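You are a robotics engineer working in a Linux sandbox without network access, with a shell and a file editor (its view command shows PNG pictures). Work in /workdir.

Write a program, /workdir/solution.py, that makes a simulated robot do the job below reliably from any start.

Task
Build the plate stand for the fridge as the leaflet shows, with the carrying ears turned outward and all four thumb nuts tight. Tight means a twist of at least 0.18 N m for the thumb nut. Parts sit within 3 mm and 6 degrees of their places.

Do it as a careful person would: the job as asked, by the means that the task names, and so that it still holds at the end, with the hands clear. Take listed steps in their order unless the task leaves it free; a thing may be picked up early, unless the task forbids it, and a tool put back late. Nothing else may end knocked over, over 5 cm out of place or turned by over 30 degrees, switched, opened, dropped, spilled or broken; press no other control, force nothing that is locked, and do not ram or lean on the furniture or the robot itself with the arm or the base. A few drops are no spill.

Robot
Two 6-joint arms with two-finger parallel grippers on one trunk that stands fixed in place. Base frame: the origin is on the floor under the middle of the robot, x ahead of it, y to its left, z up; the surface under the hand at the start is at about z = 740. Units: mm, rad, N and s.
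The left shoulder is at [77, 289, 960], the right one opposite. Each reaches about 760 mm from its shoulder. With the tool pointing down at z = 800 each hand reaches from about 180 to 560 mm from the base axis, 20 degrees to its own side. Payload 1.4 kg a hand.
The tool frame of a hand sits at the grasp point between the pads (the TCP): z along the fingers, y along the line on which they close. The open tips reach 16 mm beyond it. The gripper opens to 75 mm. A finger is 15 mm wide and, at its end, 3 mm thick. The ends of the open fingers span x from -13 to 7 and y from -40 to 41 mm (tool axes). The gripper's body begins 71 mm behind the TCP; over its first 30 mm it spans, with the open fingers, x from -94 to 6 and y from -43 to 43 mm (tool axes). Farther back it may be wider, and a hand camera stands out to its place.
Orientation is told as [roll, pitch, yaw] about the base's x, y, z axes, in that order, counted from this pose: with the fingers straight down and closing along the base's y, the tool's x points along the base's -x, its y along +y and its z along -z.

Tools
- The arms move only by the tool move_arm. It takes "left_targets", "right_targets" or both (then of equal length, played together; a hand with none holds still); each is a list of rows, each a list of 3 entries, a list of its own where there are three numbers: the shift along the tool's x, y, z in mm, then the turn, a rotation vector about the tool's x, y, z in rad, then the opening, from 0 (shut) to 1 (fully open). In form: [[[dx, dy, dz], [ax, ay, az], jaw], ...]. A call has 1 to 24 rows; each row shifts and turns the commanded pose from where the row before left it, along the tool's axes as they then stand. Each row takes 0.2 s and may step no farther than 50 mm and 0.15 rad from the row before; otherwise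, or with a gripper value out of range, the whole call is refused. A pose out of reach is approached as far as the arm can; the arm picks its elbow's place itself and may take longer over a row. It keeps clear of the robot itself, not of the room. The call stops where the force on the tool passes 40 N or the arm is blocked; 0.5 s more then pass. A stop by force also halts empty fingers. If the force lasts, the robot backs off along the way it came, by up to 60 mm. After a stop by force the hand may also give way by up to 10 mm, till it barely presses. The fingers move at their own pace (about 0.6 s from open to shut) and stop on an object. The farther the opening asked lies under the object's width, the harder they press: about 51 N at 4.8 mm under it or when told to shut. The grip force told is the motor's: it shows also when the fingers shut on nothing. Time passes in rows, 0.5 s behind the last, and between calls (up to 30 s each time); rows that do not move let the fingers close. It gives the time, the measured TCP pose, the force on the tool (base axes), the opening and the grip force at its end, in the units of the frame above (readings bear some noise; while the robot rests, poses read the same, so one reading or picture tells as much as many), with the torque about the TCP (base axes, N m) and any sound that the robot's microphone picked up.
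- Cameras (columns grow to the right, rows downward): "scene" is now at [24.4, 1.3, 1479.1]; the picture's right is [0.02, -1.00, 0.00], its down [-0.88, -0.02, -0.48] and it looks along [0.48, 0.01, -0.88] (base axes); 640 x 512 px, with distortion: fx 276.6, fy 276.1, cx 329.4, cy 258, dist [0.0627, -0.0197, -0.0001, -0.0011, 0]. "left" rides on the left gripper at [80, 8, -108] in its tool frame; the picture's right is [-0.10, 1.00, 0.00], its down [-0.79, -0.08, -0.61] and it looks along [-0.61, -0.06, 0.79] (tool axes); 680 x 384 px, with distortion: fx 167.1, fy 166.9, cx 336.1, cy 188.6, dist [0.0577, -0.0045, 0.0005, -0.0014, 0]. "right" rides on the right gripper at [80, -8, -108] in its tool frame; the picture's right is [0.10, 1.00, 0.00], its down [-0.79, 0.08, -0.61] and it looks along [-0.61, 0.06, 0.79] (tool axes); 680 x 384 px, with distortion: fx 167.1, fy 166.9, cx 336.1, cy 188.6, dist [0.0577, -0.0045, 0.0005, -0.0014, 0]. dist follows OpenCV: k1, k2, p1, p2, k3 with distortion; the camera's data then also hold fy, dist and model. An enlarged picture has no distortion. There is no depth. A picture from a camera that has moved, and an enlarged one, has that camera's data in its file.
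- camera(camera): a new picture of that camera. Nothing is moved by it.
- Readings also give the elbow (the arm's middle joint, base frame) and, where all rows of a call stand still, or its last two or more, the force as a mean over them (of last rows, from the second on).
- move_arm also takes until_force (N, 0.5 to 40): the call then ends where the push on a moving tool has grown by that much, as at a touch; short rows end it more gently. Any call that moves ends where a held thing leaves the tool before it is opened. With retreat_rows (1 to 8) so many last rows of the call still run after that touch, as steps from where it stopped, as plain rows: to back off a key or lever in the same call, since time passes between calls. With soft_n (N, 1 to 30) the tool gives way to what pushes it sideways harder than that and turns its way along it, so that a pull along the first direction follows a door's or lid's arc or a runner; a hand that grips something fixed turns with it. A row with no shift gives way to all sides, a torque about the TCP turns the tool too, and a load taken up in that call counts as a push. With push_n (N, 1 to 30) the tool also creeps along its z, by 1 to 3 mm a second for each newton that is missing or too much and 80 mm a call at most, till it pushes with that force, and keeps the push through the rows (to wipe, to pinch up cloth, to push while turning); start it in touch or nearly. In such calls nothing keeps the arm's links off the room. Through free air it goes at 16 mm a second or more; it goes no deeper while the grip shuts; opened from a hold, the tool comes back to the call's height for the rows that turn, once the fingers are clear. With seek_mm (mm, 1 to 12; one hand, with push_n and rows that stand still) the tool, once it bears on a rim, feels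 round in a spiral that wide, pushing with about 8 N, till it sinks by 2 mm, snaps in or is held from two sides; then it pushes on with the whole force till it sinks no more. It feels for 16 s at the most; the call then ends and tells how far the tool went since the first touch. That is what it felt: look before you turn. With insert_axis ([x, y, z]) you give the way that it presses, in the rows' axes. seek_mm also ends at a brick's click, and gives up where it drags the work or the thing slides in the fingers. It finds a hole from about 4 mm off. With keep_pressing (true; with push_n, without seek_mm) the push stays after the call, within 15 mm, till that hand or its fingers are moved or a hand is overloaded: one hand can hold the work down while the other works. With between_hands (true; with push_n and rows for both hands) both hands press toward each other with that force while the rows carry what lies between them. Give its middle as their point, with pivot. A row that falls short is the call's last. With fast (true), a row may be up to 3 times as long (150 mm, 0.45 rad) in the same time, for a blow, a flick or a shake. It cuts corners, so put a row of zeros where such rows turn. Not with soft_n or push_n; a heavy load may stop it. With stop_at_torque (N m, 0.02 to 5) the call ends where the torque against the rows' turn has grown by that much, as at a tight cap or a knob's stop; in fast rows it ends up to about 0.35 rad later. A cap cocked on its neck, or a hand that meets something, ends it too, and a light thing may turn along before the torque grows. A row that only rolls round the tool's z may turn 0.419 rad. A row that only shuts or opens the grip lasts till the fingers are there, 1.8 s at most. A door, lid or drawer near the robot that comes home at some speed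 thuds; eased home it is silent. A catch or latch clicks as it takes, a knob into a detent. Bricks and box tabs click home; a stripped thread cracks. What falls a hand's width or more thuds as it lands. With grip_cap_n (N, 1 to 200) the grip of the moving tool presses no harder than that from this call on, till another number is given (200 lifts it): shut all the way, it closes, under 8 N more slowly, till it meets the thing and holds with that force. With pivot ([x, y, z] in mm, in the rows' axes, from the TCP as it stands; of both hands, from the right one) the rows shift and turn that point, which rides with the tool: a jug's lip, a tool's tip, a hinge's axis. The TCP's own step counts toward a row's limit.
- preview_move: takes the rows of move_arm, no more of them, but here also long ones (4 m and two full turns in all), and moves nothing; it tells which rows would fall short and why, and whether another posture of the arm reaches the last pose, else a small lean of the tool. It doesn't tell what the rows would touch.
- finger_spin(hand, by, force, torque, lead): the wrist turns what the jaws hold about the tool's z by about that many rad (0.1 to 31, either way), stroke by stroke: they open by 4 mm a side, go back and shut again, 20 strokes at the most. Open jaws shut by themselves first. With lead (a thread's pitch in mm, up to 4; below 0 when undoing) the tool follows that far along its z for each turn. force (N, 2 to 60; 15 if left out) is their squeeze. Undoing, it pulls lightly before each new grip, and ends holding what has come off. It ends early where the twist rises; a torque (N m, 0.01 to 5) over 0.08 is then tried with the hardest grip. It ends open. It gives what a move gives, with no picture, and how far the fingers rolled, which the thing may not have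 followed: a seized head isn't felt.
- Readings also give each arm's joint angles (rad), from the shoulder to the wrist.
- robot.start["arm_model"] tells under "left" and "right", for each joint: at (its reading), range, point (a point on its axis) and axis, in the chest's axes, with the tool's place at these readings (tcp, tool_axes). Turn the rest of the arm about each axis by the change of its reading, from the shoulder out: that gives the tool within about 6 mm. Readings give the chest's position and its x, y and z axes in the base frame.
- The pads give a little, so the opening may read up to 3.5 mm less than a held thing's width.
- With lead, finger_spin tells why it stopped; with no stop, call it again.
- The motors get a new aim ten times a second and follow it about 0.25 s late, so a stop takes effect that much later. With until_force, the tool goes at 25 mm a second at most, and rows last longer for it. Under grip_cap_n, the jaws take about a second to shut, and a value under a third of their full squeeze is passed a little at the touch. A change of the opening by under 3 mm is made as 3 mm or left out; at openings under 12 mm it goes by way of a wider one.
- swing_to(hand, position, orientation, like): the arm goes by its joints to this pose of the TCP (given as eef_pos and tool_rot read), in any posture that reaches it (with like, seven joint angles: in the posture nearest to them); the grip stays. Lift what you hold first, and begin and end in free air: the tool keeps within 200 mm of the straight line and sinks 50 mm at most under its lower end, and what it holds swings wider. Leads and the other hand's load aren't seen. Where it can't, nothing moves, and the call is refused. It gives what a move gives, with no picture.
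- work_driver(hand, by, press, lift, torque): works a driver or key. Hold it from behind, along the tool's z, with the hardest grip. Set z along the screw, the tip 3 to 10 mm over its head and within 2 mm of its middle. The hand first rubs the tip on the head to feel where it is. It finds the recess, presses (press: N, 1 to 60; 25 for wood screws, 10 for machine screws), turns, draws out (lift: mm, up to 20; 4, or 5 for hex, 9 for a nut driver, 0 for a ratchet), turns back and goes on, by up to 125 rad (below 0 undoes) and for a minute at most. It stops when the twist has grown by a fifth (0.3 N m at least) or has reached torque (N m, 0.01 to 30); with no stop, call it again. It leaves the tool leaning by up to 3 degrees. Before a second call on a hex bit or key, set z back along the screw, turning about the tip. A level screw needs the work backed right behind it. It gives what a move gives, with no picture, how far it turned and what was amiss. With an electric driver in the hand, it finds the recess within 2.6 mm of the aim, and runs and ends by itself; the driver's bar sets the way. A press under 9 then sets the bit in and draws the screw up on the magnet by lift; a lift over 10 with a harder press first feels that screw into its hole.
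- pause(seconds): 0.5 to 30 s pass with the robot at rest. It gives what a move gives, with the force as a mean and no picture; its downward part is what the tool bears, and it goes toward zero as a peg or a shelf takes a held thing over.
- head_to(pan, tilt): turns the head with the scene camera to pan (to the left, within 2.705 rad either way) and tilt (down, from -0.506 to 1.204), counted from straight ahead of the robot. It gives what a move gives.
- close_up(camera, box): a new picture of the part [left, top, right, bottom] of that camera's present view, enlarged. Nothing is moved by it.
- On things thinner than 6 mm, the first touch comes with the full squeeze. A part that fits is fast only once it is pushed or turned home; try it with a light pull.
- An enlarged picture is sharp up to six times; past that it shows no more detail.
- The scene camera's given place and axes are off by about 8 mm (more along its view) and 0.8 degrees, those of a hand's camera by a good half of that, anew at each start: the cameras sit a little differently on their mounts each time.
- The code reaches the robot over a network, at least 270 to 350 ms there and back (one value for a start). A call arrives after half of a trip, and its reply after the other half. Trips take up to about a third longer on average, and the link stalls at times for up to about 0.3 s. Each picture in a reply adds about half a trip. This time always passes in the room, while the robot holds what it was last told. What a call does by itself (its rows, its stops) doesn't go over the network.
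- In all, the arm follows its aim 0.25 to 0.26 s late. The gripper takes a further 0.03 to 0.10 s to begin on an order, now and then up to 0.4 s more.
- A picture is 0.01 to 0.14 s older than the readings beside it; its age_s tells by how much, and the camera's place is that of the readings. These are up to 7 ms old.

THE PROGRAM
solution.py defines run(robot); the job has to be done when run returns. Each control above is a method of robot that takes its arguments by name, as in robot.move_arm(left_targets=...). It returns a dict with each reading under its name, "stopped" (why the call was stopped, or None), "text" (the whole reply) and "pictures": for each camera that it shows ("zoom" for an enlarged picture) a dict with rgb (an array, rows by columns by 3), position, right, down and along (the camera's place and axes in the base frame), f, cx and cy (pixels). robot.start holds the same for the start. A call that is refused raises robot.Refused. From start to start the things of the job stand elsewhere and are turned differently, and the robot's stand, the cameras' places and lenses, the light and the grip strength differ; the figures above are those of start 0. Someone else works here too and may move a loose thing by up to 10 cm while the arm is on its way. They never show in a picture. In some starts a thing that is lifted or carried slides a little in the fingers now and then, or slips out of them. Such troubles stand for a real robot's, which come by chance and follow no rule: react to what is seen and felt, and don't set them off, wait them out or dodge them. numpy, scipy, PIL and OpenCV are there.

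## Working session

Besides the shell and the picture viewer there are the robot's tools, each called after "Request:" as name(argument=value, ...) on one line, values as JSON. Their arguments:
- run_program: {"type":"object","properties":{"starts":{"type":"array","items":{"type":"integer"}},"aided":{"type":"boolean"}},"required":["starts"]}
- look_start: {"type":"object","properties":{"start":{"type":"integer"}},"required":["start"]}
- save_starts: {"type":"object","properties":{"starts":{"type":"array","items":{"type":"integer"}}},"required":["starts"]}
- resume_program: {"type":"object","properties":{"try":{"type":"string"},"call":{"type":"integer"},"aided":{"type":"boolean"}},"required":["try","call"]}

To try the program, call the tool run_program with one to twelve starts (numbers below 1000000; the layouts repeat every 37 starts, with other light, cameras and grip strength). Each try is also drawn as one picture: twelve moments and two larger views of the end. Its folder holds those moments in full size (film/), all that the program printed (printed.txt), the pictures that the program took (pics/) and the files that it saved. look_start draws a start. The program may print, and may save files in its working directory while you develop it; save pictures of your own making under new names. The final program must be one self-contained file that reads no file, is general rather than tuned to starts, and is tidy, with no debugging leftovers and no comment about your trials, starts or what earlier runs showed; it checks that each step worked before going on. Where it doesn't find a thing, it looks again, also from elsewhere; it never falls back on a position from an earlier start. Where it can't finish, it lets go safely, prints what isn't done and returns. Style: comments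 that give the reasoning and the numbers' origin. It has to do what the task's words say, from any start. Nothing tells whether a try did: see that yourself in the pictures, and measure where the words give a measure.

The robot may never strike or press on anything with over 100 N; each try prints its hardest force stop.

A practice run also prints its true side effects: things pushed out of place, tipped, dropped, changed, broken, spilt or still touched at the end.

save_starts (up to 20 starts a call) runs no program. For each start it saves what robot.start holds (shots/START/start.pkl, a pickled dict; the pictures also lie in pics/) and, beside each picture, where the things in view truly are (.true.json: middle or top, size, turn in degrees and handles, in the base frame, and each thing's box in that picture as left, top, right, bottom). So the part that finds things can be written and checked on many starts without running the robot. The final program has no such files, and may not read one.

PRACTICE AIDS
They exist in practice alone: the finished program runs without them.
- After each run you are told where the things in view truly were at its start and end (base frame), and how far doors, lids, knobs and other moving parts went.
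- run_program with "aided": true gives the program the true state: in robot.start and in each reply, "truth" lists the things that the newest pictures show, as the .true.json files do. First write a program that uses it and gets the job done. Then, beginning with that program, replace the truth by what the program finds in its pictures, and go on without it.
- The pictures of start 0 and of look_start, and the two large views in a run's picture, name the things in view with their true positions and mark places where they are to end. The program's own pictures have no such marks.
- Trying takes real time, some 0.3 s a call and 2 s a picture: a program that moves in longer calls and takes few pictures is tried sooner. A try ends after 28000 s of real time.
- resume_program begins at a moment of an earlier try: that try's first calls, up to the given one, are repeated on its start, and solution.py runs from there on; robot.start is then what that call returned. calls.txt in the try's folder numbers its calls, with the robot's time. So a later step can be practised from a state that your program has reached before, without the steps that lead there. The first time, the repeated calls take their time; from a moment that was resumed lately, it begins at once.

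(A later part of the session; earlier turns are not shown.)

```bash
cd /workdir; cat p/10_geometry.py p/20_shapes.py
```

```text
"""Builds the plate stand: ring, short sleeves, bars, long sleeves, bars, ears, thumb nuts.

Parts are found by fitting their outlines in the pictures. A small planner picks arm and grip
for each of them, with a stop to change the grip where no single one will do. Just over its
place, the part and the stand are measured in the same hand picture, so that the arm's own
errors drop out. Units are mm, rad and N; a pose is a 4 x 4 matrix.
"""
import itertools
import re

import cv2
import numpy as np
from scipy.sparse.csgraph import dijkstra
from scipy.spatial import ConvexHull, cKDTree
from scipy.spatial.transform import Rotation

# ---------------------------------------------------------------------------------- geometry

TABLE = 740.0
SIDES = {"left": 1.0, "right": -1.0}
UP = np.array([0.0, 0.0, 1.0])
DOWN = np.diag([-1.0, 1.0, -1.0, 1.0])  # the tool with its fingers straight down
norm = np.linalg.norm


def unit(v):
    return np.asarray(v, float) / norm(v, axis=-1, keepdims=True)


def shift(x=0.0, y=0.0, z=0.0):
    T = np.eye(4)
    T[:3, 3] = x, y, z
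    return T


def turn(axis, angle):
    """Turn about coordinate axis 0, 1 or 2; an array of angles gives an array of poses."""
    angle = np.asarray(angle, float)
    T = np.tile(np.eye(4), angle.shape + (1, 1))
    i, j = (axis + 1) % 3, (axis + 2) % 3
    T[..., i, i] = T[..., j, j] = np.cos(angle)
    T[..., j, i] = np.sin(angle)
    T[..., i, j] = -np.sin(angle)
    return T


def inv(T):
    out = T.copy()
    out[..., :3, :3] = np.swapaxes(T[..., :3, :3], -1, -2)
    out[..., :3, 3] = -(out[..., :3, :3] @ T[..., :3, 3:])[..., 0]
    return out


def put(T, points):
    """Points (n, 3) moved by one pose or by each of an array of poses."""
    moved = np.asarray(points, float) @ np.swapaxes(T[..., :3, :3], -1, -2)
    return moved + (T[..., None, :3, 3] if moved.ndim > 1 else T[:3, 3])


def twist(x):
    """Pose from a shift x[:3] and a rotation vector x[3:]."""
    T = shift(*x[:3])
    T[:3, :3] = cv2.Rodrigues(np.array(x[3:], float))[0]
    return T


def untwist(T):
    return np.r_[T[:3, 3], Rotation.from_matrix(T[:3, :3]).as_rotvec()]


def angle_between(A, B):
    return norm(untwist(inv(A) @ B)[3:])


def tilt_of(T):
    return np.arccos(np.clip(T[2, 2], -1, 1))


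def yaw_of(T):
    return np.arctan2(T[1, 0], T[0, 0])


def upright(T):
    return shift(*T[:3, 3]) @ turn(2, yaw_of(T))


def around(count):
    return np.arange(count) * 2 * np.pi / count


# -------------------------------------------------------------------------------- kinematics
# Link lengths and joint ranges are those of robot.start["arm_model"], in closed form.

LOW = np.array([-2.583, -1.536, 0.035, -1.536, 0.035, -2.059])
HIGH = np.array([3.019, 2.059, 3.054, 1.536, 3.107, 2.059])
UPPER_ARM, FOREARM, WRIST_LINK = 264.0, np.hypot(245, 60), 74.05
STRAIGHT = np.arctan2(60, 245)  # the elbow's reading when the arm is stretched
TCP = np.array([44.0, 0.0, 166.3])  # from the wrist point, in tool axes
FLANGE = turn(1, np.pi / 2) @ shift(*TCP)


def links(sign, q):
    """Frames of the elbow, the wrist's pitch joint, the wrist point and the tool."""
    q = np.moveaxis(q, -1, 0)
    shoulder = shift(60, 300 * sign, 960) @ turn(2, -sign * q[0]) @ shift(20) @ turn(1, q[1])
    elbow = shoulder @ shift(z=UPPER_ARM) @ turn(1, q[2] - np.pi / 2)
    pitch = elbow @ shift(245, 0, 60) @ turn(1, q[3])
    wrist = pitch @ shift(WRIST_LINK)
    tool = wrist @ turn(2, sign * (q[4] - np.pi / 2)) @ turn(0, -sign * q[5]) @ FLANGE
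    return elbow, pitch, wrist, tool


def forward(sign, q):
    return links(sign, q)[3]


def inverse(sign, T):
    """Joint angles (elbow up) for one tool pose or an array of them; NaN where out of reach."""
    w = T[..., :3, 3] - T[..., :3, :3] @ TCP - [60, 300 * sign, 960]
    azimuth = np.arctan2(w[..., 1], w[..., 0])
    L = turn(2, -azimuth) @ T
    lean = np.arcsin(np.clip(L[..., 1, 2], -1, 1))
    pitch = np.arctan2(-L[..., 2, 2], L[..., 0, 2])
    M = turn(2, -lean) @ turn(1, -pitch) @ L
    x = np.hypot(w[..., 0], w[..., 1]) - 20 - WRIST_LINK * np.cos(pitch)
    h = w[..., 2] + WRIST_LINK * np.sin(pitch)
    c = (x * x + h * h - UPPER_ARM ** 2 - FOREARM ** 2) / (2 * UPPER_ARM * FOREARM)
    bend = np.arccos(np.where(abs(c) < 1, c, np.nan))
    lift = np.arctan2(x, h) - np.arctan2(FOREARM * np.sin(bend), UPPER_ARM + FOREARM * np.cos(bend))
    elbow = bend + STRAIGHT
    return np.stack([-sign * azimuth, lift, elbow, pitch - lift - elbow + np.pi / 2,
                     np.pi / 2 + sign * lean, -sign * np.arctan2(M[..., 2, 1], M[..., 1, 1])], -1)


def slack(q):
    """How far a posture keeps from the joints' ends and from a stretched elbow (rad)."""
    ends = np.minimum(q - LOW, HIGH - q).min(-1)
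    return np.nan_to_num(np.minimum(ends, (q[..., 2] - STRAIGHT - 0.25) / 2), nan=-1)


# ------------------------------------------------------------------------------------ shapes
# A body is a list of boxes and tubes. Each tells its edges as seen from an eye (points,
# tangents), what it hides, spots where its colour shows, and a core of balls for collisions.

def circle(centre, radius, step):
    a = around(max(10, int(2 * np.pi * radius / step)))
    out = np.column_stack([np.cos(a), np.sin(a), 0 * a])
    return np.add(centre, radius * out), np.cross(UP, out), out


def spread(lo, hi, step):
    """The middles of pieces about one step long from lo to hi."""
    n = max(1, int((hi - lo) / step))
    return lo + (np.arange(n) + 0.5) * (hi - lo) / n


class Hull:
    """The convex solid round some corners."""

    def __init__(self, corners):
        self.corners = np.array(corners, float)
        self.planes = np.unique(ConvexHull(self.corners).equations.round(6), axis=0)

    def hides(self, eye, points, grow):
        rate = (points - eye) @ self.planes[:, :3].T
        t = (grow - self.planes @ np.r_[eye, 1]) / np.where(abs(rate) < 1e-9, 1e-9, rate)
        return np.where(rate <= -1e-9, t, 0).max(1).clip(0) < np.where(rate > -1e-9, t, 1).min(1).clip(None, 1)


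class Box(Hull):
    def __init__(self, lo, hi, colour="", holes=()):
        super().__init__(list(itertools.product(*zip(lo, hi))))
        self.lo, self.hi, self.colour, self.holes = np.array(lo, float), np.array(hi, float), colour, holes
        self.ball = r = (self.hi - self.lo).min() / 2
        rows = [np.linspace(a + r, b - r, 1 + int(np.ceil((b - a - 2 * r) / max(2 * r, 9)))) for a, b in zip(lo, hi)]
        self.core = np.array(list(itertools.product(*rows)))
        self.spots = np.array(list(itertools.product(*[spread(a, b, 13) for a, b in zip(lo, hi)])))

    def edges(self, eye, step):
        for a in range(3):
            b, c = (a + 1) % 3, (a + 2) % 3
            along = spread(self.lo[a], self.hi[a], step)
            for (vb, sb), (vc, sc) in itertools.product(*[((self.lo[k], -1), (self.hi[k], 1)) for k in (b, c)]):
                if (eye[b] - vb) * sb > 0 or (eye[c] - vc) * sc > 0:
                    points = np.empty((len(along), 3))
                    points[:, a], points[:, b], points[:, c] = along, vb, vc
                    yield points, np.tile(np.eye(3)[a], (len(along), 1))
        for x, y, r in self.holes:
            yield circle((x, y, self.hi[2] if eye[2] > self.hi[2] else self.lo[2]), r, step / 2)[:2]


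class Tube:
    """Upright round thing. `rims` names the ends (-1 foot, 1 top) that show as an edge."""

    def __init__(self, z0, z1, radius, bore=0.0, colour="", at=(0, 0), rims=(-1, 1), chamfer=0.0):
        self.at, self.z0, self.z1, self.radius, self.bore = np.array(at, float), z0, z1, radius, bore
        self.colour, self.rims, self.chamfer, self.mouth = colour, rims, chamfer, bore + chamfer
        self.corners = np.vstack([circle((*at, z), radius, radius / 3)[0] for z in (z0, z1)])
        if radius < 10:
            self.ball = radius
            ends = min(radius / 2, (z1 - z0) / 2)
            heights = np.linspace(z0 + ends, z1 - ends, 1 + int((z1 - z0) / max(radius, 7)))
            self.core = np.array([(*at, z) for z in heights])
        else:
            self.ball = min(radius - bore, z1 - z0) / 2
            heights = np.unique([z0 + self.ball, z1 - self.ball])
            self.core = np.vstack([circle((*at, z), radius - self.ball, 9)[0] for z in heights])
        # From above, the middle is the dark bore; so the spots lie in the wall.
        wall = (radius + bore) / 2
        self.spots = np.vstack([circle((*at, z), wall, 13)[0] for z in spread(z0, z1, 13)])

    def edges(self, eye, step):
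        away = eye[:2] - self.at
        if norm(away) > self.radius:
            z = spread(self.z0, self.z1, step)
            for a in np.arctan2(away[1], away[0]) + np.arccos(self.radius / norm(away)) * np.array([1, -1]):
                side = self.at + self.radius * np.array([np.cos(a), np.sin(a)])
                yield np.column_stack([np.tile(side, (len(z), 1)), z]), np.tile(UP, (len(z), 1))
        for end in self.rims:
            z = self.z1 if end > 0 else self.z0
            points, tangents, out = circle((*self.at, z), self.radius, min(step, self.radius / 3))
            facing = (eye[2] - z) * end > 0
            seen = facing | (((eye - points) * out).sum(1) > 0)
            yield points[seen], tangents[seen]
            if self.bore and facing:
                yield circle((*self.at, z), self.mouth, min(step, self.bore / 3))[:2]
            if self.chamfer and facing:
                # The bore's near end, and what shows of its far end through that.
                near, far = (z - end * depth for depth in (self.chamfer, self.z1 - self.z0 - self.chamfer))
                yield circle((*self.at, near), self.bore, min(step, self.bore / 3))[:2]
                points, tangents, _ = circle((*self.at, far), self.bore, min(step, self.bore / 3))
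                seen = norm((eye + (points - eye) * (near - eye[2]) / (far - eye[2]))[:, :2] - self.at, axis=1) < self.bore
                yield points[seen], tangents[seen]

    def hides(self, eye, points, grow):
        ray, e = points - eye, eye[:2] - self.at
        a, b = (ray[:, :2] ** 2).sum(1) + 1e-12, ray[:, :2] @ e

        def inside(r):
            w = np.sqrt(np.maximum(b * b - a * (e @ e - r * r), 0))
            return (-b - w) / a, (-b + w) / a

        dz = np.where(abs(ray[:, 2]) < 1e-9, 1e-9, ray[:, 2])
        ta, tb = (self.z0 - grow - eye[2]) / dz, (self.z1 + grow - eye[2]) / dz
        t0, t1 = inside(self.radius + grow)
        t0, t1 = np.maximum(t0, np.minimum(ta, tb)).clip(0), np.minimum(t1, np.maximum(ta, tb)).clip(None, 1)
        if not self.bore:
            return t0 < t1
        u0, u1 = inside(self.mouth - grow)
        return (t0 < t1) & ~((u0 <= t0) & (u1 >= t1))


def hidden(eye, points, things, grow):
    """Which points are behind any of the things [(body, pose)], each grown by so many mm."""
    out = np.zeros(len(points), bool)
    for body, X in things:
        back = inv(X)
        own_eye, own_points = put(back, eye), put(back, points)
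        for solid in body:
            out |= solid.hides(own_eye, own_points, grow)
    return out


def balls(body, X):
    """The core of a body at pose X as rows of x, y, z, radius."""
    return np.vstack([np.column_stack([put(X, s.core), np.full(len(s.core), s.ball)]) for s in body])


# The hand in tool axes. Tip and body sizes are given with the robot; the fingers' flare and
# the camera on its stalk were measured in pictures of the hand. A finger's y counts from its
# inner face.
TIP = 16.0
FINGER = [Hull([(x, y, z) for z, back, thick in rows for x in (back, 7) for y in (0, thick)])
          for rows in (((TIP, -7, 3), (-10, -22, 9)), ((-10, -22, 9), (-35, -52, 20)),
                       ((-35, -52, 20), (-52, -94, 29), (-62, -94, 29)))]
PALM = [Box((-94, -43, -105), (6, 43, -62)), Box((-75, -31, -150), (-13, 31, -105)),
        Box((-13, -16, -126), (76, 16, -112)), Box((71, -22, -135), (104, 22, -102))]
PLATE = Box((-300, -420, 860), (157, 420, 893))  # the robot's mounting plate, in the base frame
MIRROR = np.diag([1.0, -1.0, 1.0, 1.0])


def hand_at(T, opening):
    """The hand as a list of (body, pose)."""
    return [(PALM[:2], T), (FINGER, T @ shift(y=opening / 2)), (FINGER, T @ MIRROR @ shift(y=opening / 2))]


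# ------------------------------------------------------------------------------------- parts
# All sizes were measured in enlarged pictures. A part's origin is the middle of its underside
# as it sits in the stand; the stand's is on the table under the middle of the board.

class Grip:
    """A way to hold a part: the tool's pose in the part's frame, and the width that is held.

    The pads' middle, 7 mm short of the tips, comes to `point`. `pitch` tips the tool about the
    closing line (above 0: the camera goes down), `lean` about the part's x; the jaws take the
    lean out again as they shut, so `held` is the tool's pose from then on. Only a `final` grip
    can put the part in its place.
    """

    def __init__(self, point, width, pitch=0, lean=0, flip=False, cost=0.0, final=True):
        self.pose, self.held = (shift(*point) @ turn(2, np.pi * flip) @ turn(0, np.radians(a))
                                @ turn(1, -np.radians(pitch)) @ DOWN @ shift(z=7 - TIP) for a in (lean, 0))
        self.width, self.final = width, final
        self.cost = cost + (pitch / 45) ** 2 + abs(lean) / 5

    def as_held(self, hold):
        """This grip as it has turned out."""
        grip = Grip((0, 0, 0), self.width, final=self.final)
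        grip.pose = grip.held = hold
        return grip


class Kind:
    """A kind of part. `same` lists turns that change nothing, `rests` how it may lie."""

    def __init__(self, name, body, same, rests, grips, holes=((0, 0),)):
        self.name, self.body, self.same, self.rests, self.grips = name, body, np.array(same), rests, grips
        self.holes = np.array([(x, y, 0.0) for x, y in holes])
        self.corners = np.vstack([s.corners for s in body])
        self.middle = (self.corners.min(0) + self.corners.max(0)) / 2
        self.size = norm(self.corners - self.middle, axis=1).max()
        self.round = len(self.same) > 2

    def centre(self, X):
        return put(X, self.middle)

    def bottom(self, X):
        return put(X, self.corners)[:, 2].min()

    def resting(self, R, xy, floor):
        """The pose with turn R that has its middle over xy and its lowest point on the floor."""
        return shift(*(xy[:2] - self.centre(R)[:2]), floor - self.bottom(R)) @ R


def tipped(axis, degrees, count):
    return list(turn(2, around(count)) @ turn(axis, np.radians(degrees)))


def sleeve(name, length, colour):
    over = shift(z=length) @ turn(1, np.pi)
    grips = [Grip((0, 0, z), 18, pitch, cost=cost) for z, cost in ((length - 15, 0), (length / 2, 0.5))
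             for pitch in (-25, -12, 0, 15, 28, 40, 50, 60, 75, 90)]
    return Kind(name, [Tube(0, length, 9, 4.5, colour, chamfer=1.2)], [*turn(2, around(24)), *(turn(2, around(24)) @ over)],
                [np.eye(4)] + tipped(1, 90, 24)[:12], grips)


ROD_X, ROD_Y, ROD_TOP, BOARD_TOP, BOSS_TOP = 120.0, 45.0, 192.0, 18.0, 23.0
RODS = [(x * ROD_X, y * ROD_Y) for x in (1, -1) for y in (1, -1)]
HOLE = 4.8  # radius of the holes in bars and ears

# Board and boss have rounded edges, which show 2 mm lower than their tops.
STAND = Kind("base", [Box((-134.7, -74.6, 4.2), (134.7, 74.6, BOARD_TOP - 2), "pine"),
                      Tube(BOARD_TOP - 2, BOSS_TOP - 1.8, 50.8, 0, "grey", rims=(1,))]
             + [Tube(*size, at=rod, rims=rims) for rod in RODS
                for size, rims in (((BOARD_TOP, ROD_TOP - 1, 3.9), ()), ((ROD_TOP - 1, ROD_TOP, 3.1), (1,)))],
             turn(2, around(2)), tipped(0, 0, 72)[:36], [])
RING = Kind("ring", [Tube(0, 14, 60, 52, "green")], [*turn(2, around(24)), *(turn(2, around(24)) @ shift(z=14) @ turn(1, np.pi))],
            [np.eye(4)], [Grip((0, 56, 14), 8, pitch, flip=flip) for flip in (0, 1) for pitch in (0, 15)])
SHORT = sleeve("short sleeve", 58, "white")
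LONG = sleeve("long sleeve", 78, "black")
BAR = Kind("bar", [Box((-135, -12, 0), (135, 12, 10), "wood", [(x, 0, HOLE) for x in (ROD_X, -ROD_X)]),
                   Box((-55, -7, 10), (55, 7, 11), "green")],
           turn(2, around(2)), tipped(0, 0, 60)[:30] + tipped(0, 180, 60)[:30] + tipped(0, 90, 60),
           [Grip((x, 0, 8.5), 24, pitch, lean, cost=abs(x) / 50, final=abs(x) < 60)
            for x in (0, 20, -20, 55, -55, 95, -95) for pitch in (-25, -12, 0, 12, 25, 42)
            for lean in ((0, 7, -7, 14, -14) if abs(x) != 20 else (0,))],
           [(ROD_X, 0), (-ROD_X, 0)])
EAR = Kind("ear", [Box((-57, -12, 0), (57, 12, 4), "green", [(x, 0, HOLE) for x in (ROD_Y, -ROD_Y)]),
                   Box((-24, 12, 0), (24, 28.3, 4), "green"), Box((-24, 28.3, 0), (24, 32, 15.5), "green")],
           [np.eye(4)], tipped(0, 0, 36) + tipped(0, 164, 36),
           [Grip((x, y, 6), width, pitch, flip=flip, cost=cost) for flip in (0, 1) for pitch in (-20, 0, 15, 28, 40)
            for x, y, width, cost in ((0, 10, 44, 0), (12, 10, 44, 0.5), (-12, 10, 44, 0.5))],
           [(ROD_Y, 0), (-ROD_Y, 0)])
NUT = Kind("thumb nut", [Tube(6, 15, 13.1, 4.35, "steel"), Tube(0, 6, 7.5, 4.35, "steel", rims=(-1,))],
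           turn(2, around(24)),
           [np.eye(4), turn(1, np.pi)] + [R for tilt, n in ((22, 8), (45, 12), (68, 16), (90, 16)) for R in tipped(1, tilt, n)],
           [Grip((0, 0, 10.5), 26.5, pitch, final=pitch == 0) for pitch in (-45, -30, -15, 0, 15, 30, 45, 58)])
KIT = {RING: 1, SHORT: 4, BAR: 4, LONG: 4, EAR: 2, NUT: 4}

# The leaflet's steps 2 to 8: the kind of part, and its places in the stand's frame. Each layer
# lies on the one before. An ear's lip is on its +y side, which has to point away from the middle.
LOWER_BARS = BOARD_TOP + 58
UPPER_BARS = LOWER_BARS + 10 + 78
STEPS = [(RING, [shift(z=BOARD_TOP)]),
         (SHORT, [shift(*rod, BOARD_TOP) for rod in RODS]),
         (BAR, [shift(0, y, LOWER_BARS) for y in (ROD_Y, -ROD_Y)]),
         (LONG, [shift(*rod, LOWER_BARS + 10) for rod in RODS]),
         (BAR, [shift(0, y, UPPER_BARS) for y in (ROD_Y, -ROD_Y)]),
         (EAR, [shift(end * ROD_X, 0, UPPER_BARS + 10) @ turn(2, -end * np.pi / 2) for end in (1, -1)]),
         (NUT, [shift(*rod, UPPER_BARS + 14) for rod in RODS])]
```

```bash
cd /workdir; cat p/30_vision.py
```

```text
# ------------------------------------------------------------------------------------ vision

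def log_colours(rgb):
    """Per pixel: log red/green, log green/blue, log brightness. Light only shifts these."""
    L = np.log(cv2.GaussianBlur(rgb.astype(np.float32), (0, 0), 1.0) + 4)
    return np.dstack([L[..., 0] - L[..., 1], L[..., 1] - L[..., 2], L.mean(2)])


def table_colour(rgb):
    """The colour of the table, the largest orange thing in view; it serves as white balance."""
    F = log_colours(rgb)
    return np.median(F[(F[..., 0] > 0.12) & (F[..., 1] > 0.18)], axis=0)


def ramp(value, zero, one):
    return np.clip((value - zero) / (one - zero), 0, 1).astype(np.float32)


def frame_of(picture):
    u, _, v = np.linalg.svd(np.column_stack([picture[k] for k in ("right", "down", "along")]))
    T = shift(*picture["position"])
    T[:3, :3] = u @ v
    return T


def mosaic(tiles):
    """One picture from enlarged ones of the same camera, all of the same scale, left to right."""
    corners = np.round([(tiles[0]["cx"] - t["cx"], tiles[0]["cy"] - t["cy"]) for t in tiles])
    whole = dict(tiles[0], rgb=np.zeros((len(tiles[0]["rgb"]), int(corners[-1, 0]) + tiles[-1]["rgb"].shape[1], 3), np.uint8))
    for tile, (x, _) in zip(tiles, corners):
        k = whole["f"] / tile["f"]
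        M = np.array([[k, 0, whole["cx"] - k * tile["cx"]], [0, k, whole["cy"] - k * tile["cy"]]])
        moved = cv2.warpAffine(tile["rgb"], M, whole["rgb"].shape[1::-1], flags=cv2.INTER_CUBIC, borderMode=cv2.BORDER_REPLICATE)
        whole["rgb"][:, int(x) + 8 * (x > 0):] = moved[:, int(x) + 8 * (x > 0):]
    return whole


class Fit:
    """A fitted pose X, the share of its outline that lies on edges, and what the picture says
    about it: `info` is the inverse covariance of a small twist of `frame`."""

    def __init__(self, X, pixels=np.empty((0, 2)), on_edge=np.empty(0), info=None, frame=None):
        self.X, self.pixels, self.on_edge, self.info, self.frame = X, pixels, on_edge, info, frame
        self.count, self.good, self.colour = len(pixels), on_edge.sum() / max(len(pixels), 1), 0.0

    @property
    def explained(self):
        """The length of outline on edges less that off them, in cells of 8 pixels, so that no edge counts twice."""
        on, off = (len(np.unique(self.pixels[which] // 8, axis=0)) for which in (self.on_edge > 0.3, self.on_edge <= 0.3))
        return on - off


class View:
    """An undistorted picture with the camera's pose, and all that is measured in it."""

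    # Brightness and two colour differences: pine on the table differs in colour only.
    MIX = np.array([[0.33, 0.34, 0.33], [1.6, -1.6, 0], [0.6, 0.6, -1.2]], np.float32)

    def __init__(self, picture, camera, white, screens=()):
        self.rgb, self.camera, self.screens = picture["rgb"], camera, list(screens)
        self.f, self.c = picture["f"], np.array([picture["cx"], picture["cy"]])
        self.size = np.array(self.rgb.shape[1::-1])
        # The root evens out edge strength between light and dark things.
        soft = cv2.GaussianBlur(self.rgb.astype(np.float32), (0, 0), 0.8)
        self.image = 20 * np.sqrt(soft + 8) @ self.MIX.T
        self.slopes = [cv2.Sobel(self.image, -1, d, 1 - d, scale=1 / 8) for d in (1, 0)]
        self.noise = max(1.0, np.median(norm(np.dstack(self.slopes)[::4, ::4], axis=2)))
        self.free = np.ones(self.rgb.shape[:2], np.float32)
        for body, X in self.screens:
            self.free[self.silhouette(body, X, 2)] = 0
        self.colours = self.classify(white)
        self.strength = None

    def classify(self, white):
        """How much each pixel looks like each material (0 to 1). The limits lie half way
        between the materials' measured colours, counted from that of the table."""
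        red, yellow, light = np.moveaxis(log_colours(self.rgb) - white, 2, 0)
        wood = ramp(red, -0.14, -0.08) * ramp(yellow, -0.18, -0.10) * ramp(red, 0.2, 0.12)
        if wood.mean() > 0.05:
            light = light - np.clip(np.median(light[wood > 0.5]), -0.3, 0.3)
        green = ramp(red, -0.40, -0.52)
        grey = ramp(yellow, -0.12, -0.20) * (1 - green)
        # Steel is only 0.1 warmer than the mats, so it is counted from the coldest large grey thing in view.
        warmth = cv2.GaussianBlur(red + yellow, (0, 0), 1.5)
        cold = warmth[(grey * self.free > 0.9) & (light < 0) & (light > -1.3)]
        mat = np.clip(np.percentile(cold, 25), -0.7, -0.55) if len(cold) > 0.03 * grey.size else -0.62
        maps = dict(wood=wood, green=green, grey=grey, pine=wood * ramp(yellow, 0.03, 0.10),
                    steel=grey * ramp(warmth - mat, 0.035, 0.065),
                    white=grey * ramp(light, -0.12, 0.15), black=ramp(light, -0.7, -1.0) * (1 - green))
        return {name: m * self.free for name, m in maps.items()}

    def move(self, change):
        """Takes the camera, and the hand that it rides on, to be elsewhere."""
        self.camera, self.screens = change @ self.camera, [(body, change @ X) for body, X in self.screens]

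    def pixels(self, points):
        local = put(inv(self.camera), points)
        return self.c + self.f * local[..., :2] / np.maximum(local[..., 2:], 1.0)

    def ground(self, pixels, height):
        """Where the rays through the pixels meet the level plane at that height."""
        rays = np.insert((np.asarray(pixels) - self.c) / self.f, 2, 1, axis=-1) @ self.camera[:3, :3].T
        return self.camera[:3, 3] + rays * (height - self.camera[2, 3]) / np.minimum(rays[..., 2:], -1e-3)

    def scale(self, point):
        """Pixels per mm at a point."""
        return self.f / max(put(inv(self.camera), point)[2], 20.0)

    def inside(self, pixels, rim=4):
        return ((pixels >= rim) & (pixels < self.size - 1 - rim)).all(-1)

    def read(self, image, pixels):
        u = np.clip(np.round(pixels), 0, self.size - 1).astype(int)
        return image[u[..., 1], u[..., 0]]

    def silhouette(self, body, X, grow=0):
        mask = np.zeros(self.rgb.shape[:2], np.uint8)
        for solid in body:
            u = np.clip(self.pixels(put(X, solid.corners)), -5000, 5000)
            if body is RING.body:
                for rim in np.split(u, 2):
                    cv2.polylines(mask, [np.int32(rim)], True, 1, 1 + int(16 * self.scale(X[:3, 3])))
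            else:
                cv2.fillConvexPoly(mask, cv2.convexHull(np.int32(np.round(u))), 1)
        return cv2.dilate(mask, np.ones((2 * grow + 1,) * 2)) > 0

    def hidden(self, points, things, grow):
        return hidden(self.camera[:3, 3], points, things, grow)

    def overlapping(self, things, point, radius):
        """The things that come within `radius` mm of the line of sight to a point."""
        eye = self.camera[:3, 3]
        return [(body, X) for body, X in things
                if any((norm(np.cross(put(X, s.corners.mean(0)) - eye, unit(point - eye)))
                        < radius + norm(np.ptp(s.corners, axis=0)) / 2) for s in body)]

    def outline(self, things, others=(), gap=5):
        """Visible edge points of things [(body, pose)], `gap` pixels apart: where they are, their
        pixels, and the edge's normals in the picture."""
        points, tangents = [], []
        for body, X in things:
            eye = put(inv(X), self.camera[:3, 3])
            step = gap / self.scale(put(X, body[0].corners.mean(0)))
            P, T = map(np.vstack, zip(*[e for solid in body for e in solid.edges(eye, step)]))
            points.append(put(X, P))
            tangents.append(T @ X[:3, :3].T)
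        P, T = np.vstack(points), np.vstack(tangents)
        keep = self.inside(self.pixels(P))
        P, T = P[keep], T[keep]
        keep = ~self.hidden(P, things, -0.15) & ~self.hidden(P, [*self.screens, *others], 0.8)
        P, T = P[keep], T[keep]
        u = self.pixels(P)
        t = self.pixels(P + 0.01 * T) - u
        return P, u, t[:, ::-1] * [1, -1] / (norm(t, axis=1, keepdims=True) + 1e-12)

    def seek(self, u, n, width):
        """The offset along each normal to the likeliest edge, and a weight for it."""
        steps = np.arange(-width - 2, width + 3)
        profile = 0
        for aside in (-2, 0, 2):
            grid = np.float32(u[:, None] + steps[:, None] * n[:, None] + aside * (n[:, ::-1] * [1, -1])[:, None])
            profile = profile + cv2.remap(self.image, grid, None, cv2.INTER_LINEAR, borderMode=cv2.BORDER_REPLICATE)
        slope = norm(profile[:, 2:] - profile[:, :-2], axis=2) / 6
        mid, steps = slope[:, 1:-1], steps[2:-2]
        peak = (mid >= slope[:, :-2]) & (mid > slope[:, 2:])
        j = (np.sqrt(mid) * peak * np.exp(-0.5 * (steps / (0.8 * width)) ** 2)).argmax(1)
        i = np.arange(len(u))
        a, b, c = slope[i, j], slope[i, j + 1], slope[i, j + 2]
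        offset = steps[j] + peak[i, j] * 0.5 * (a - c) / np.minimum(a - 2 * b + c, -1e-6)
        return offset, peak[i, j] * ramp(b / self.noise, 0.7, 3)

    def fit(self, parts, X, sigma, prior=None, axes=np.eye(4), others=(), widths=(6, 4, 3, 2, 2)):
        """Moves X till the outline of the rigid group `parts` [(body, pose in X)] lies on edges.

        `sigma` is how far it is expected from `prior`: three shifts and three turns along `axes`.
        """
        prior = X if prior is None else prior
        frame = axes.copy()
        frame[:3, 3] = put(prior @ parts[0][1], parts[0][0][0].corners.mean(0))
        stiff = np.diag(1 / np.square(sigma))
        for width in widths:
            P, u, n = self.outline([(body, X @ Y) for body, Y in parts], others)
            if len(P) < 12:
                return Fit(X)
            offset, weight = self.seek(u, n, width)
            Q = put(inv(self.camera), P)
            pull = self.f / Q[:, 2:] * np.column_stack([n, -(n * Q[:, :2] / Q[:, 2:]).sum(1)])
            pull = pull @ self.camera[:3, :3].T @ frame[:3, :3]
            J = np.hstack([pull, np.cross(put(inv(frame), P), pull)])
            gone, x = untwist(inv(frame) @ X @ inv(prior) @ frame), np.zeros(6)
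            for noise in np.array([0.6, 0.45, 0.3]) * width:
                w = weight / (1 + ((offset - J @ x) / noise) ** 2) ** 2 / max(noise, 1) ** 2
                info = J.T @ (J * w[:, None])
                x = np.linalg.solve(info + stiff, J.T @ (w * offset) - stiff @ gone)
            X = frame @ twist(x) @ inv(frame) @ X
        near = max(0.8, 0.3 * self.scale(frame[:3, 3]))  # bevels move an edge by some 0.3 mm
        return Fit(X, u, (abs(offset - J @ x) < near) * ramp(weight, 0.15, 0.55), info, frame)

    def paint(self, things, others=()):
        """Pixels that the things' spots fall on, by colour."""
        solids = [([solid], X) for body, X in things for solid in body]
        out = {}
        for i, ((solid,), X) in enumerate(solids):
            if solid.colour:
                P = put(X, solid.spots[::1 + len(solid.spots) // 40])
                rest = [s for j, s in enumerate(solids) if j != i and s[0][0].colour != solid.colour]
                u = self.pixels(P[~self.hidden(P, [*rest, *self.screens, *others], 1.5)])
                out.setdefault(solid.colour, []).extend(u[self.inside(u)])
        return {colour: np.array(u) for colour, u in out.items() if u}

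    def coloured(self, things, others=()):
        """The share of the things' area that has the right colour, by the worst of their colours."""
        shares = [self.read(self.colours[c], u).mean() for c, u in self.paint(things, others).items() if len(u) > 2]
        return min(shares, default=0.0)

    def slide(self, things, reach, seed=None):
        """The shift in pixels, up to `reach`, at which outline and colours match best, and how well.

        With a seed, only shifts count at which the things cover that pixel.
        """
        if self.strength is None:
            gx, gy = (cv2.GaussianBlur(g, (0, 0), 0.8) for g in self.slopes)
            M = np.array([norm(gx * np.cos(a) + gy * np.sin(a), axis=2) for a in around(16)[:8]])
            M = np.sqrt(np.minimum(M / 10, 1)) * self.free
            self.strength = [cv2.GaussianBlur(np.float32(m), (0, 0), 1.0) for m in (M - 0.7 * M.mean(0)).clip(0) * 2]

        def mean_crop(images, pixels):
            total = np.zeros((2 * reach + 1,) * 2, np.float32)
            for image, (x, y) in zip(images, (np.round(pixels).astype(int) - reach).tolist()):
                crop = image[max(y, 0):y + 2 * reach + 1, max(x, 0):x + 2 * reach + 1]
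                total[max(-y, 0):max(-y, 0) + crop.shape[0], max(-x, 0):max(-x, 0) + crop.shape[1]] += crop
            return total / len(pixels)

        _, u, n = self.outline(things, gap=7)
        if len(u) < 12:
            return 0.0, np.zeros(2)
        bins = np.round(np.arctan2(n[:, 1], n[:, 0]) * 8 / np.pi).astype(int) % 8
        score = mean_crop([self.strength[k] for k in bins], u)
        if seed is not None:
            score += cv2.fillConvexPoly(np.zeros_like(score), cv2.convexHull(np.int32(np.round(seed - u)) + reach), 1) - 1
        paint = self.paint(things)
        for colour, u in paint.items():
            score += 0.5 / len(paint) * mean_crop(itertools.repeat(self.colours[colour]), u)
        y, x = np.unravel_index(score.argmax(), score.shape)
        return score[y, x], np.array([x, y]) - reach

    def match(self, kind, guesses, reach, sigma, others=(), extra=(), seed=None):
        """The best fit of a resting part, from guesses that may be `reach` mm off sideways."""
        parts = [(kind.body, np.eye(4)), *extra]
        others = self.overlapping(others, kind.centre(guesses[0]), kind.size + reach)
        tried = []
        for X in guesses:
            centre = kind.centre(X)
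            score, step = self.slide([(body, X @ Y) for body, Y in parts], int(min(reach * self.scale(centre), 150)), seed)
            tried.append((score, shift(*(self.ground(self.pixels(centre) + step, centre[2]) - centre)) @ X))
        # The larger the thing, the farther its ends lie off when its middle is right.
        widths = [w for w in (12, 10, 8, 6) if w < 0.13 * kind.size * self.scale(centre)] + [4, 3, 2, 2]
        fits = [self.fit(parts, X, sigma, others=others, widths=widths) for _, X in sorted(tried, key=lambda t: -t[0])[:4]]
        for fit in fits:
            fit.colour = self.coloured([(body, fit.X @ Y) for body, Y in parts], others)
        return max(fits, key=lambda fit: fit.good + 0.5 * fit.colour)
```

```bash
cd /workdir; cat p/40_survey.py; sed -n 95,205p p/70_planning.py
```

```text
# ------------------------------------------------------------------------------------ survey

MAT = 8.0  # thickness of the kit's mats, and again the height of the rails on them
CARD, LEAN = 330.0, 0.15  # the leaflet's height at most, and how much it leans back at least
LEVEL = (20, 20, 10, 0.03, 0.03, 0.1)  # how far off the stand may seem to a camera that is a little off


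def lying(kind, height, rocking):
    """How far a resting part may be from its guess: `height` mm up or down, its ends `rocking` mm more."""
    return 15, 15, height, rocking / kind.size, rocking / kind.size, 0.1


class Part:
    def __init__(self, kind, X, good=1.0):
        self.kind, self.X, self.good = kind, X, good
        self.close = False  # whether X comes from a hand's camera
        self.failed = []  # where the tool was in grips that came to nothing

    @property
    def centre(self):
        return self.kind.centre(self.X)

    @property
    def thing(self):
        return self.kind.body, self.X

    def is_near(self, other):
        return self.kind is other.kind and norm(self.centre - other.centre) < 17


def morph(layer, operation, rows, columns):
    return cv2.morphologyEx(layer, operation, np.ones((rows, columns)))


def blobs(layer, rows, columns, least):
    """The groups of more than `least` cells, largest first, where gaps of so many cells don't part a group."""
    _, labels, stats, _ = cv2.connectedComponentsWithStats(morph(layer, cv2.MORPH_CLOSE, rows, columns))
    return [cv2.findNonZero(layer * (labels == k)) for k in 1 + np.argsort(-stats[1:, 4]) if stats[k, 4] > least]


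class Chart:
    """The table from above in 5 mm cells: its extent, the mats on it, and where the leaflet stands."""

    def __init__(self, view, things):
        self.x, self.y = np.arange(150, 900, 5.0), np.arange(-800, 850, 5.0)
        grid = np.dstack(np.meshgrid(self.x, self.y, indexing="ij"))
        bare = np.uint8(~np.any([view.silhouette(body, X) for body, X in things], axis=0))

        def layer(image, height):
            u = view.pixels(np.insert(grid, 2, height, axis=2))
            return np.uint8(view.read(image, u) * view.inside(u) > 0.5)

        wood = morph(layer(view.colours["wood"], TABLE), cv2.MORPH_OPEN, 3, 3)
        self.sides = self.y[wood.sum(0) > 25][[0, -1]]
        self.table = np.uint8(np.outer((self.x >= self.x[wood.sum(1) > 40][0]) & (self.x < 800),
                                       (self.y >= self.sides[0]) & (self.y <= self.sides[1])))
        inner = morph(self.table, cv2.MORPH_ERODE, 1, 9)
        # The leaflet is the one large white thing; the near edge of its outline is where it stands.
        white = layer(view.colours["white"] * bare, TABLE) & inner & (self.x > 500)[:, None]
        self.leaflet = None
        for cells in blobs(morph(white, cv2.MORPH_OPEN, 2, 7), 5, 15, 400)[:1]:
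            card = cv2.fillConvexPoly(np.zeros_like(white), cv2.convexHull(cells), 1)
            near = np.where(card.any(0), self.x[card.argmax(0)], np.inf)
            foot = np.flatnonzero(near < np.median(near[np.isfinite(near)]) + 45)
            line = cv2.fitLine(np.float32(np.column_stack([self.y[foot], near[foot]])), cv2.DIST_FAIR, 3, 0.01, 0.01)[:, 0]
            self.leaflet = np.array([(line[3] + (y - line[2]) * line[1] / line[0], y) for y in self.y[foot[[0, -1]]]])
            self.table &= 1 - morph(card, cv2.MORPH_DILATE, 3, 7)
        # The mats are the large blue-grey rectangles; parts on them cut them into strips.
        grey = layer(view.colours["grey"] * bare, TABLE + MAT) & self.table & inner
        self.mats = np.zeros_like(grey)
        for cells in blobs(morph(grey, cv2.MORPH_OPEN, 2, 7), 19, 7, 500):
            cv2.fillConvexPoly(self.mats, np.int32(np.round(cv2.boxPoints(cv2.minAreaRect(cells)))), 1)
        # Edges on the mats that are none of the things are rails and pegs.
        edges = np.float32(morph(bare, cv2.MORPH_ERODE, 9, 9) & (norm(np.dstack(view.slopes), axis=2) > 3 * view.noise))
        self.clutter = layer(2.5 * cv2.GaussianBlur(edges, (0, 0), 2), TABLE + 2 * MAT) & morph(self.mats, cv2.MORPH_ERODE, 5, 5)

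    def read(self, layer, points):
        i, j = (np.round((points[..., k] - axis[0]) / 5).astype(int) for k, axis in enumerate((self.x, self.y)))
        return (layer[i.clip(0, len(self.x) - 1), j.clip(0, len(self.y) - 1)] > 0) & (i >= 0)

    def height(self, points):
        return TABLE + MAT * self.read(self.mats, points)


def floor_under(chart, kind, X, stand):
    """The height on which a part's lowest point probably lies."""
    x, y, _ = put(inv(stand), kind.centre(X))
    if abs(x) < 135 and abs(y) < 75:
        return TABLE + (BOSS_TOP if np.hypot(x, y) < 50 else BOARD_TOP)
    core = balls(kind.body, X)
    on_mat = chart.read(chart.mats, core[core[:, 2] - core[:, 3] < kind.bottom(X) + 5]).mean()
    # Bars and ears are laid out on rails, though an ear may have slipped off them.
    return TABLE + ramp(on_mat, 0.1, 0.6) * MAT * {BAR: 2, EAR: 1.6}.get(kind, 1)


def seed_map(view, colour, scale):
    """High where a part of that colour may be."""
    if colour != "steel":
        return view.colours[colour].copy()
    # A steel nut differs little from the mat, but it has edges that run every way.
    gx, gy = ((g / view.noise).clip(-5, 5) for g in view.slopes)
    xx, xy, yy = (cv2.GaussianBlur((a * b).sum(2), (0, 0), 8 * scale) for a, b in ((gx, gx), (gx, gy), (gy, gy)))
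    weaker = (xx + yy) / 2 - np.hypot((xx - yy) / 2, xy)
    steel = morph(view.colours["steel"], cv2.MORPH_OPEN, int(9 * scale), int(9 * scale))
    return ramp(np.sqrt(weaker.clip(0)), 1.0, 2.2) * cv2.GaussianBlur(steel, (0, 0), 5 * scale)


def merit(view, kind, fit):
    """How surely a fit is a real part (0 to 1)."""
    # From close by the outline says nearly all; and in the hand's shadow, white takes on the table's colour.
    benefit = 0.8 * ramp(view.scale(fit.X[:3, 3]), 1.8, 3)
    # An outline that is mostly hidden fits anywhere.
    share = fit.count / max(1, len(view.outline([(kind.body, fit.X)])[0]))
    good = fit.good * max(benefit, ramp(fit.colour, 0.4, 0.8)) * ramp(share, 0.1, 0.6)
    if kind is NUT and good:
        # Gloss on the table and light from pine on the mat look like steel too, but they go on beyond the outline.
        pixel = view.scale(fit.X[:3, 3])
        round_it = view.silhouette(kind.body, fit.X, int(7 * pixel)) & ~view.silhouette(kind.body, fit.X, int(3 * pixel))
        good = min(1.0, 1.15 * good) * ramp(view.colours["steel"][round_it].mean(), 0.55, 0.2)
    return float(good)


# The order of the search, the usual ways to lie first: the colour that gives a part away, over
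# what radius it is averaged (mm), its least peak, and the kinds with the rests that may show so.
SEEDS = (("green", 4, 0.5, ((RING, slice(None)), (BAR, slice(30)), (EAR, slice(36)), (EAR, slice(36, None)))),
         ("black", 5, 0.6, ((LONG, slice(1)), (LONG, slice(1, None)))),
         ("white", 4, 0.5, ((SHORT, slice(1)), (SHORT, slice(1, None)))),
         ("pine", 7, 0.3, ((BAR, slice(30, 60)), (BAR, slice(60, None)))),
         ("steel", 2, 0.3, ((NUT, slice(2)), (NUT, slice(2, None)))))
SURE, SEEN, LIKELY = 0.72, 0.62, 0.5  # shares of an outline that lie on edges


def search(view, chart, stand, known, wanted):
    """The loose parts in a view, other than the things already known; `wanted` counts them by kind."""
    open_ = chart.read(chart.table, view.ground(np.dstack(np.meshgrid(*map(np.arange, view.size))), TABLE))
    scale = view.scale(view.ground(view.size / 2, TABLE))
    margin, known, found = 1 + int(2 * scale), list(known), []
    # A part that has slipped may lie on the board, so of the stand only boss and rods are left out.
    for body, X in known:
        open_ &= ~view.silhouette(body[1:] if body is STAND.body else body, X, margin)
    board = view.silhouette(STAND.body[:1], stand, margin)

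    def lacking(kind):
        return sum(p.kind is kind and p.good > SURE for p in found) < wanted.get(kind, 0)

    for colour, radius, least, kinds in SEEDS:
        rest = seed_map(view, colour, scale) * (open_ & ~(board & (colour == "pine")))
        for _ in range(16):
            _, height, _, seed = cv2.minMaxLoc(cv2.GaussianBlur(rest, (0, 0), radius * scale))
            if height < least or not any(lacking(kind) for kind, _ in kinds):
                break
            best = None
            for kind, which in kinds:
                if lacking(kind) and (best is None or best.good < SURE):
                    guesses = [kind.resting(R, np.zeros(2), TABLE + (BOARD_TOP if board[seed[::-1]] else 6)) for R in kind.rests[which]]
                    guesses = [shift(*view.ground(seed, kind.centre(X)[2])[:2]) @ X for X in guesses]
                    fit = view.match(kind, guesses, 55 if colour == "green" and kind is BAR else kind.size,
                                     lying(kind, kind.size / 16, 2.5), known, seed=seed)
                    good = merit(view, kind, fit)
                    # A disc seen aslant also fits at the mirrored tilt, so a rarer way to lie has to fit clearly better.
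                    needed = LIKELY if best is None else best.good + 0.12 * (best.kind is kind)
                    if view.silhouette(kind.body, fit.X, margin)[seed[::-1]] and good > needed:
                        best = Part(kind, fit.X, good)
            if best:
                covered = view.silhouette(*best.thing, margin)
                open_ &= ~covered
                rest[covered] = 0
                # One view can't tell near from high: slide it along the ray onto what it lies on.
                lift = floor_under(chart, best.kind, best.X, stand) - best.kind.bottom(best.X)
                best.X = shift(*(view.ground(view.pixels(best.centre), best.centre[2] + lift) - best.centre)) @ best.X
                best.X = view.fit([(best.kind.body, np.eye(4))], best.X, lying(best.kind, 2, 4),
                                  others=view.overlapping(known, best.centre, best.kind.size), widths=(3, 2, 2)).X
                found.append(best)
                known.append(best.thing)
            cv2.circle(rest, seed, int(max(16, 4 * radius) * scale), 0, -1)
    found.sort(key=lambda p: -p.good)
    return [p for kind, count in wanted.items() for p in [p for p in found if p.kind is kind][:count]]


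def find_again(view, part, others, thorough):
    """A part close to where it was seen, and how surely. If thorough, it may also lie in another way."""
    kind, options = part.kind, [[part.X]]
    if thorough:
        options.append([kind.resting(R, part.centre, kind.bottom(part.X)) for R in kind.rests])
    best = part.X, 0.0
    for guesses in options:
        fit = view.match(kind, guesses, 16, lying(kind, 5, 4), others)
        best = max(best, (fit.X, merit(view, kind, fit)), key=lambda b: b[1])
        if best[1] > 0.8:
            break
    return best


def find_held(view, kind, tool, hold):
    """A part in the fingers. The pads leave it free to slide along them and to swivel about the closing line."""
    X, pads = tool @ inv(hold), tool @ shift(z=TIP - 7)
    sigma, scale = np.array([4, 0.7, 3, 0.015, 0.06, 0.015]), view.scale(pads[:3, 3])
    starts = [X]
    for pitch in (0, 0.07, -0.07, 0.2, -0.2):
        start = pads @ turn(1, pitch) @ inv(pads) @ X
        step = view.slide([(kind.body, start)], int(9 * scale))[1]
        starts.append(shift(*view.camera[:3, :2] @ step / scale) @ start)

    def worth(fit):
        # Seen end on, a sleeve's top alone fits at many tilts; but mostly a part stays as it was taken.
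        moved = untwist(inv(pads) @ fit.X @ inv(X) @ pads)
        return fit.explained - 5 * np.log1p(np.square(moved / (5, 1, 5, 0.015, 0.015, 0.015))).sum()

    return max((view.fit([(kind.body, np.eye(4))], start, sigma, X, tool, widths=(12, 9, 6, 4, 3, 2, 2)) for start in starts), key=worth)


def find_stand(view, seated):
    """The stand, with the parts that are in it, anywhere in a view."""
    scale = view.scale(view.ground(view.size / 2, TABLE))
    peaks = cv2.GaussianBlur(view.colours["pine"], (0, 0), 50 * scale)
    best = None
    for _ in range(3):
        seed = cv2.minMaxLoc(peaks)[3]
        guesses = [shift(*view.ground(seed, TABLE + BOARD_TOP)[:2], TABLE) @ R for R in STAND.rests]
        if seated:
            guesses += [X @ turn(2, np.pi) for X in guesses]
        fit = view.match(STAND, guesses, 110, LEVEL, extra=seated)
        fit = view.fit([(STAND.body, np.eye(4)), *seated], fit.X, LEVEL, widths=(12, 10, 8, 6, 4, 3, 2, 2))
        if best is None or fit.good > best.good:
            best = fit
        if best.good > SURE:
            break
        cv2.circle(peaks, seed, int(120 * scale), 0, -1)
    return best


    def grow(tree, target):
        branch = min(tree, key=lambda way: norm((way[-1] - target) * JOINT_WEIGHTS))
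        steps = leg(branch[-1], target)
        count = np.r_[free(steps), False].argmin()
        if count:
            tree.append([*branch, steps[count - 1]])
        return count, count == len(steps)

    random, trees = np.random.default_rng(0), [[[end]] for end in stops[:2]]
    for _ in range(1000):
        tree, other = sorted(trees, key=lambda t: len(t) * random.random())
        near = tree[random.integers(len(tree))][-1] if random.random() < 0.8 else random.choice(stops)
        if grow(tree, near + random.normal(size=6) * random.choice((0.04, 0.1, 0.25)) / JOINT_WEIGHTS)[0] \
                and grow(other, tree[-1][-1])[1]:
            rough = trees[0][-1] + trees[1][-1][-2::-1]
            way, k = rough[:1], 0
            while k < len(rough) - 1:
                k = next((j for j in range(len(rough) - 1, k + 1, -1) if free(leg(rough[k], rough[j])).all()), k + 1)
                way.append(rough[k])
            return np.array(way)
    return None


class Room:
    """All that an arm has to keep clear of: the furniture, some things, and perhaps the other arm."""

    def __init__(self, chart, things, other=None):
        self.chart = chart
        small = [balls(*thing) for thing in things] + [row_of_balls((153, -420, 889), (153, 420, 889))]
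        if chart.leaflet is not None:
            small += [row_of_balls((x, y, TABLE), (x + LEAN * CARD, y, TABLE + CARD)) for x, y in chart.leaflet]
        self.large = np.empty((0, 4))
        if other is not None:
            small.append(np.insert(put(other.pose, hand_points(other.opening, True)), 3, 4, axis=1))
            self.large = arm_balls(other.frames(other.q))
        self.small = np.vstack(small)
        self.tree = cKDTree(self.small[:, :3])

    def furniture_gap(self, points):
        """How far points are from the robot's plate, the leaflet and what stands beside the table."""
        x, y, z = np.moveaxis(points, -1, 0)
        low, high = self.chart.sides
        gap = np.maximum(PLATE.lo - points, points - PLATE.hi).max(-1)
        # Beyond the table's sides there may be a wall, or someone else's things.
        gap = np.minimum(gap, np.minimum(y - low, high - y) + 15)
        if self.chart.leaflet is not None:
            (x0, y0), (x1, y1) = self.chart.leaflet
            before = x0 + (x1 - x0) * (y - y0) / (y1 - y0) + LEAN * (z - TABLE) - x
            gap = np.minimum(gap, np.max([before, y0 - y, y - y1, z - TABLE - CARD], axis=0))
        if len(self.large):
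            gap = np.minimum(gap, (norm(points[..., None, :] - self.large[:, :3], axis=-1) - self.large[:, 3]).min(-1))
        return gap

    def ball_gap(self, rows, floor=True):
        """How far balls (n, k, 4) keep from everything, for each n."""
        centres, radii = rows[..., :3], rows[..., 3]
        distance, nearest = self.tree.query(centres, k=3)
        gap = np.minimum((distance - self.small[nearest, 3]).min(-1), self.furniture_gap(centres))
        if floor:
            gap = np.minimum(gap, centres[..., 2] - self.chart.height(centres))
        return (gap - radii).min(-1)

    def clearance(self, arm, q, opening, load=None, dig=0.0):
        """How far the arm in postures q (n, 6) keeps from everything, up to 30 mm; -99 out of reach.

        The fingertips may come `dig` mm nearer to the floor than that.
        """
        out = np.full(len(q), -99.0)
        valid = arm.slack(q) > SLACK
        if not valid.any():
            return out
        frames = arm.frames(q[valid])
        T, body, corners = frames[3], arm_balls(frames), hand_points(opening)
        points = put(T, corners)
        floor = points[..., 2] - self.chart.height(points) + dig * (corners[:, 2] > -11)
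        gap = np.minimum(np.minimum(floor, self.furniture_gap(points)).min(1), self.ball_gap(body[:, 2:])).clip(None, 30)
        gap[own_gap(frames) < 0] = -99
        near = self.small[cKDTree(T[:, :3, 3]).query(self.small[:, :3])[0] < 210]
        local = put(inv(T), near[:, :3])
        n, m = np.nonzero(((local > HAND_BOX[0] - 35) & (local < HAND_BOX[1] + 35)).all(2) & (gap > -5)[:, None])
        np.minimum.at(gap, n, hand_gap(local[n, m], opening) - near[m, 3])
        if load is not None:
            gap = np.minimum(gap, self.ball_gap(put_balls(T, load)))
        out[valid] = gap
        return out

    def route(self, arm, goal):
        """Postures that lead to the goal posture by a free way; None if there is none."""
        opening, load = max(arm.opening, arm.jaw), arm.load
        ends = np.array([arm.q, goal])
        poses, gaps = arm.frames(ends)[3], self.clearance(arm, ends, opening, load)
        stops = [np.r_[end[0], 0, 1.2, 0.5, np.pi / 2, roll] for end in ends for roll in (0, *ends[:, 5])]
        for T in poses:
            outward = np.r_[unit(T[:2, 3] - (60, 300 * arm.sign)), 0]
            for up, inward, pitch in itertools.product((30, 65, 105, 150, 200, 260), (0, 60, 140, -60), (0, 0.5)):
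                via = twist(np.r_[0, 0, 0, pitch * np.cross(outward, UP)]) @ T
                via[:3, 3] = T[:3, 3] + up * UP - inward * outward
                stops.append(arm.solve(via))
            stops += [arm.solve(T @ shift(z=-back)) for back in (30, 70)]

        for search_way, margin, widening in ((by_stops, MARGIN, 0.2), (by_stops, MARGIN, 0.06),
                                             (by_trees, MARGIN, 0.1), (by_trees, 0.6 * MARGIN, 0.03)):
            def free(q):
                # Next to its ends a way may be as tight as they are.
                gone = apart(arm.frames(np.nan_to_num(q))[3][:, None], poses)
                needed = np.minimum(margin, (gaps.clip(-20) - 2.5 + widening * gone).min(1))
                return self.clearance(arm, q, opening, load) >= needed

            way = search_way(np.vstack([ends, np.array(stops)[free(np.array(stops))]]), free)
            if way is not None:
                return way[1:]
```

```bash
cd /workdir; ls runs/014_start7/ov runs/014_start14/ov | tr '\n' ' '; cat mont.py
```

```text
runs/014_start14/ov: 0008_survey.jpg 0010_stand.jpg 0012_stand.jpg 0014_stand.jpg 0016_stand.jpg 0019_stand.jpg 0021_stand.jpg 0023_stand.jpg 0026_stand.jpg 0029_stand.jpg 0034_stand.jpg 0047_survey.jpg 0050_survey.jpg 0052_part.jpg 0056_survey.jpg 0058_closer.jpg 0060_closer.jpg 0062_closer.jpg 0064_closer.jpg 0067_closer.jpg 0069_closer.jpg 0072_closer.jpg 0075_closer.jpg 0078_closer.jpg 0080_closer.jpg  runs/014_start7/ov: 0008_survey.jpg 0010_stand.jpg 0012_stand.jpg 0014_stand.jpg 0016_stand.jpg 0019_stand.jpg 0021_stand.jpg 0023_stand.jpg 0026_stand.jpg 0029_stand.jpg 0034_stand.jpg 0047_survey.jpg 0050_survey.jpg 0052_part.jpg 0056_survey.jpg 0058_bad_see_part.jpg 0063_survey.jpg 0065_bad_see_part.jpg 0069_survey.jpg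 0071_closer.jpg 0074_closer.jpg 0077_closer.jpg 0080_closer.jpg 0082_closer.jpg 0084_bad_see_part.jpg 0088_survey.jpg 0090_bad_see_part.jpg 0094_survey.jpg 0096_bad_see_part.jpg 0100_survey.jpg 0102_bad_see_part.jpg 0106_survey.jpg 0108_bad_see_part.jpg 0112_survey.jpg 0114_part.jpg import sys
from PIL import Image
def mont(files,out,cols=2,scale=1.0):
    ims=[Image.open(f).convert('RGB') for f in files]
    ims=[i.resize((int(i.width*scale),int(i.height*scale)),Image.LANCZOS) for i in ims]
    w=max(i.width for i in ims);h=max(i.height for i in ims)
    rows=(len(ims)+cols-1)//cols
    M=Image.new('RGB',(w*cols,h*rows))
    for k,i in enumerate(ims): M.paste(i,((k%cols)*w,(k//cols)*h))
    M.save(out)
if __name__=='__main__':
    mont(sys.argv[4:],sys.argv[1],int(sys.argv[2]),float(sys.argv[3]))
```

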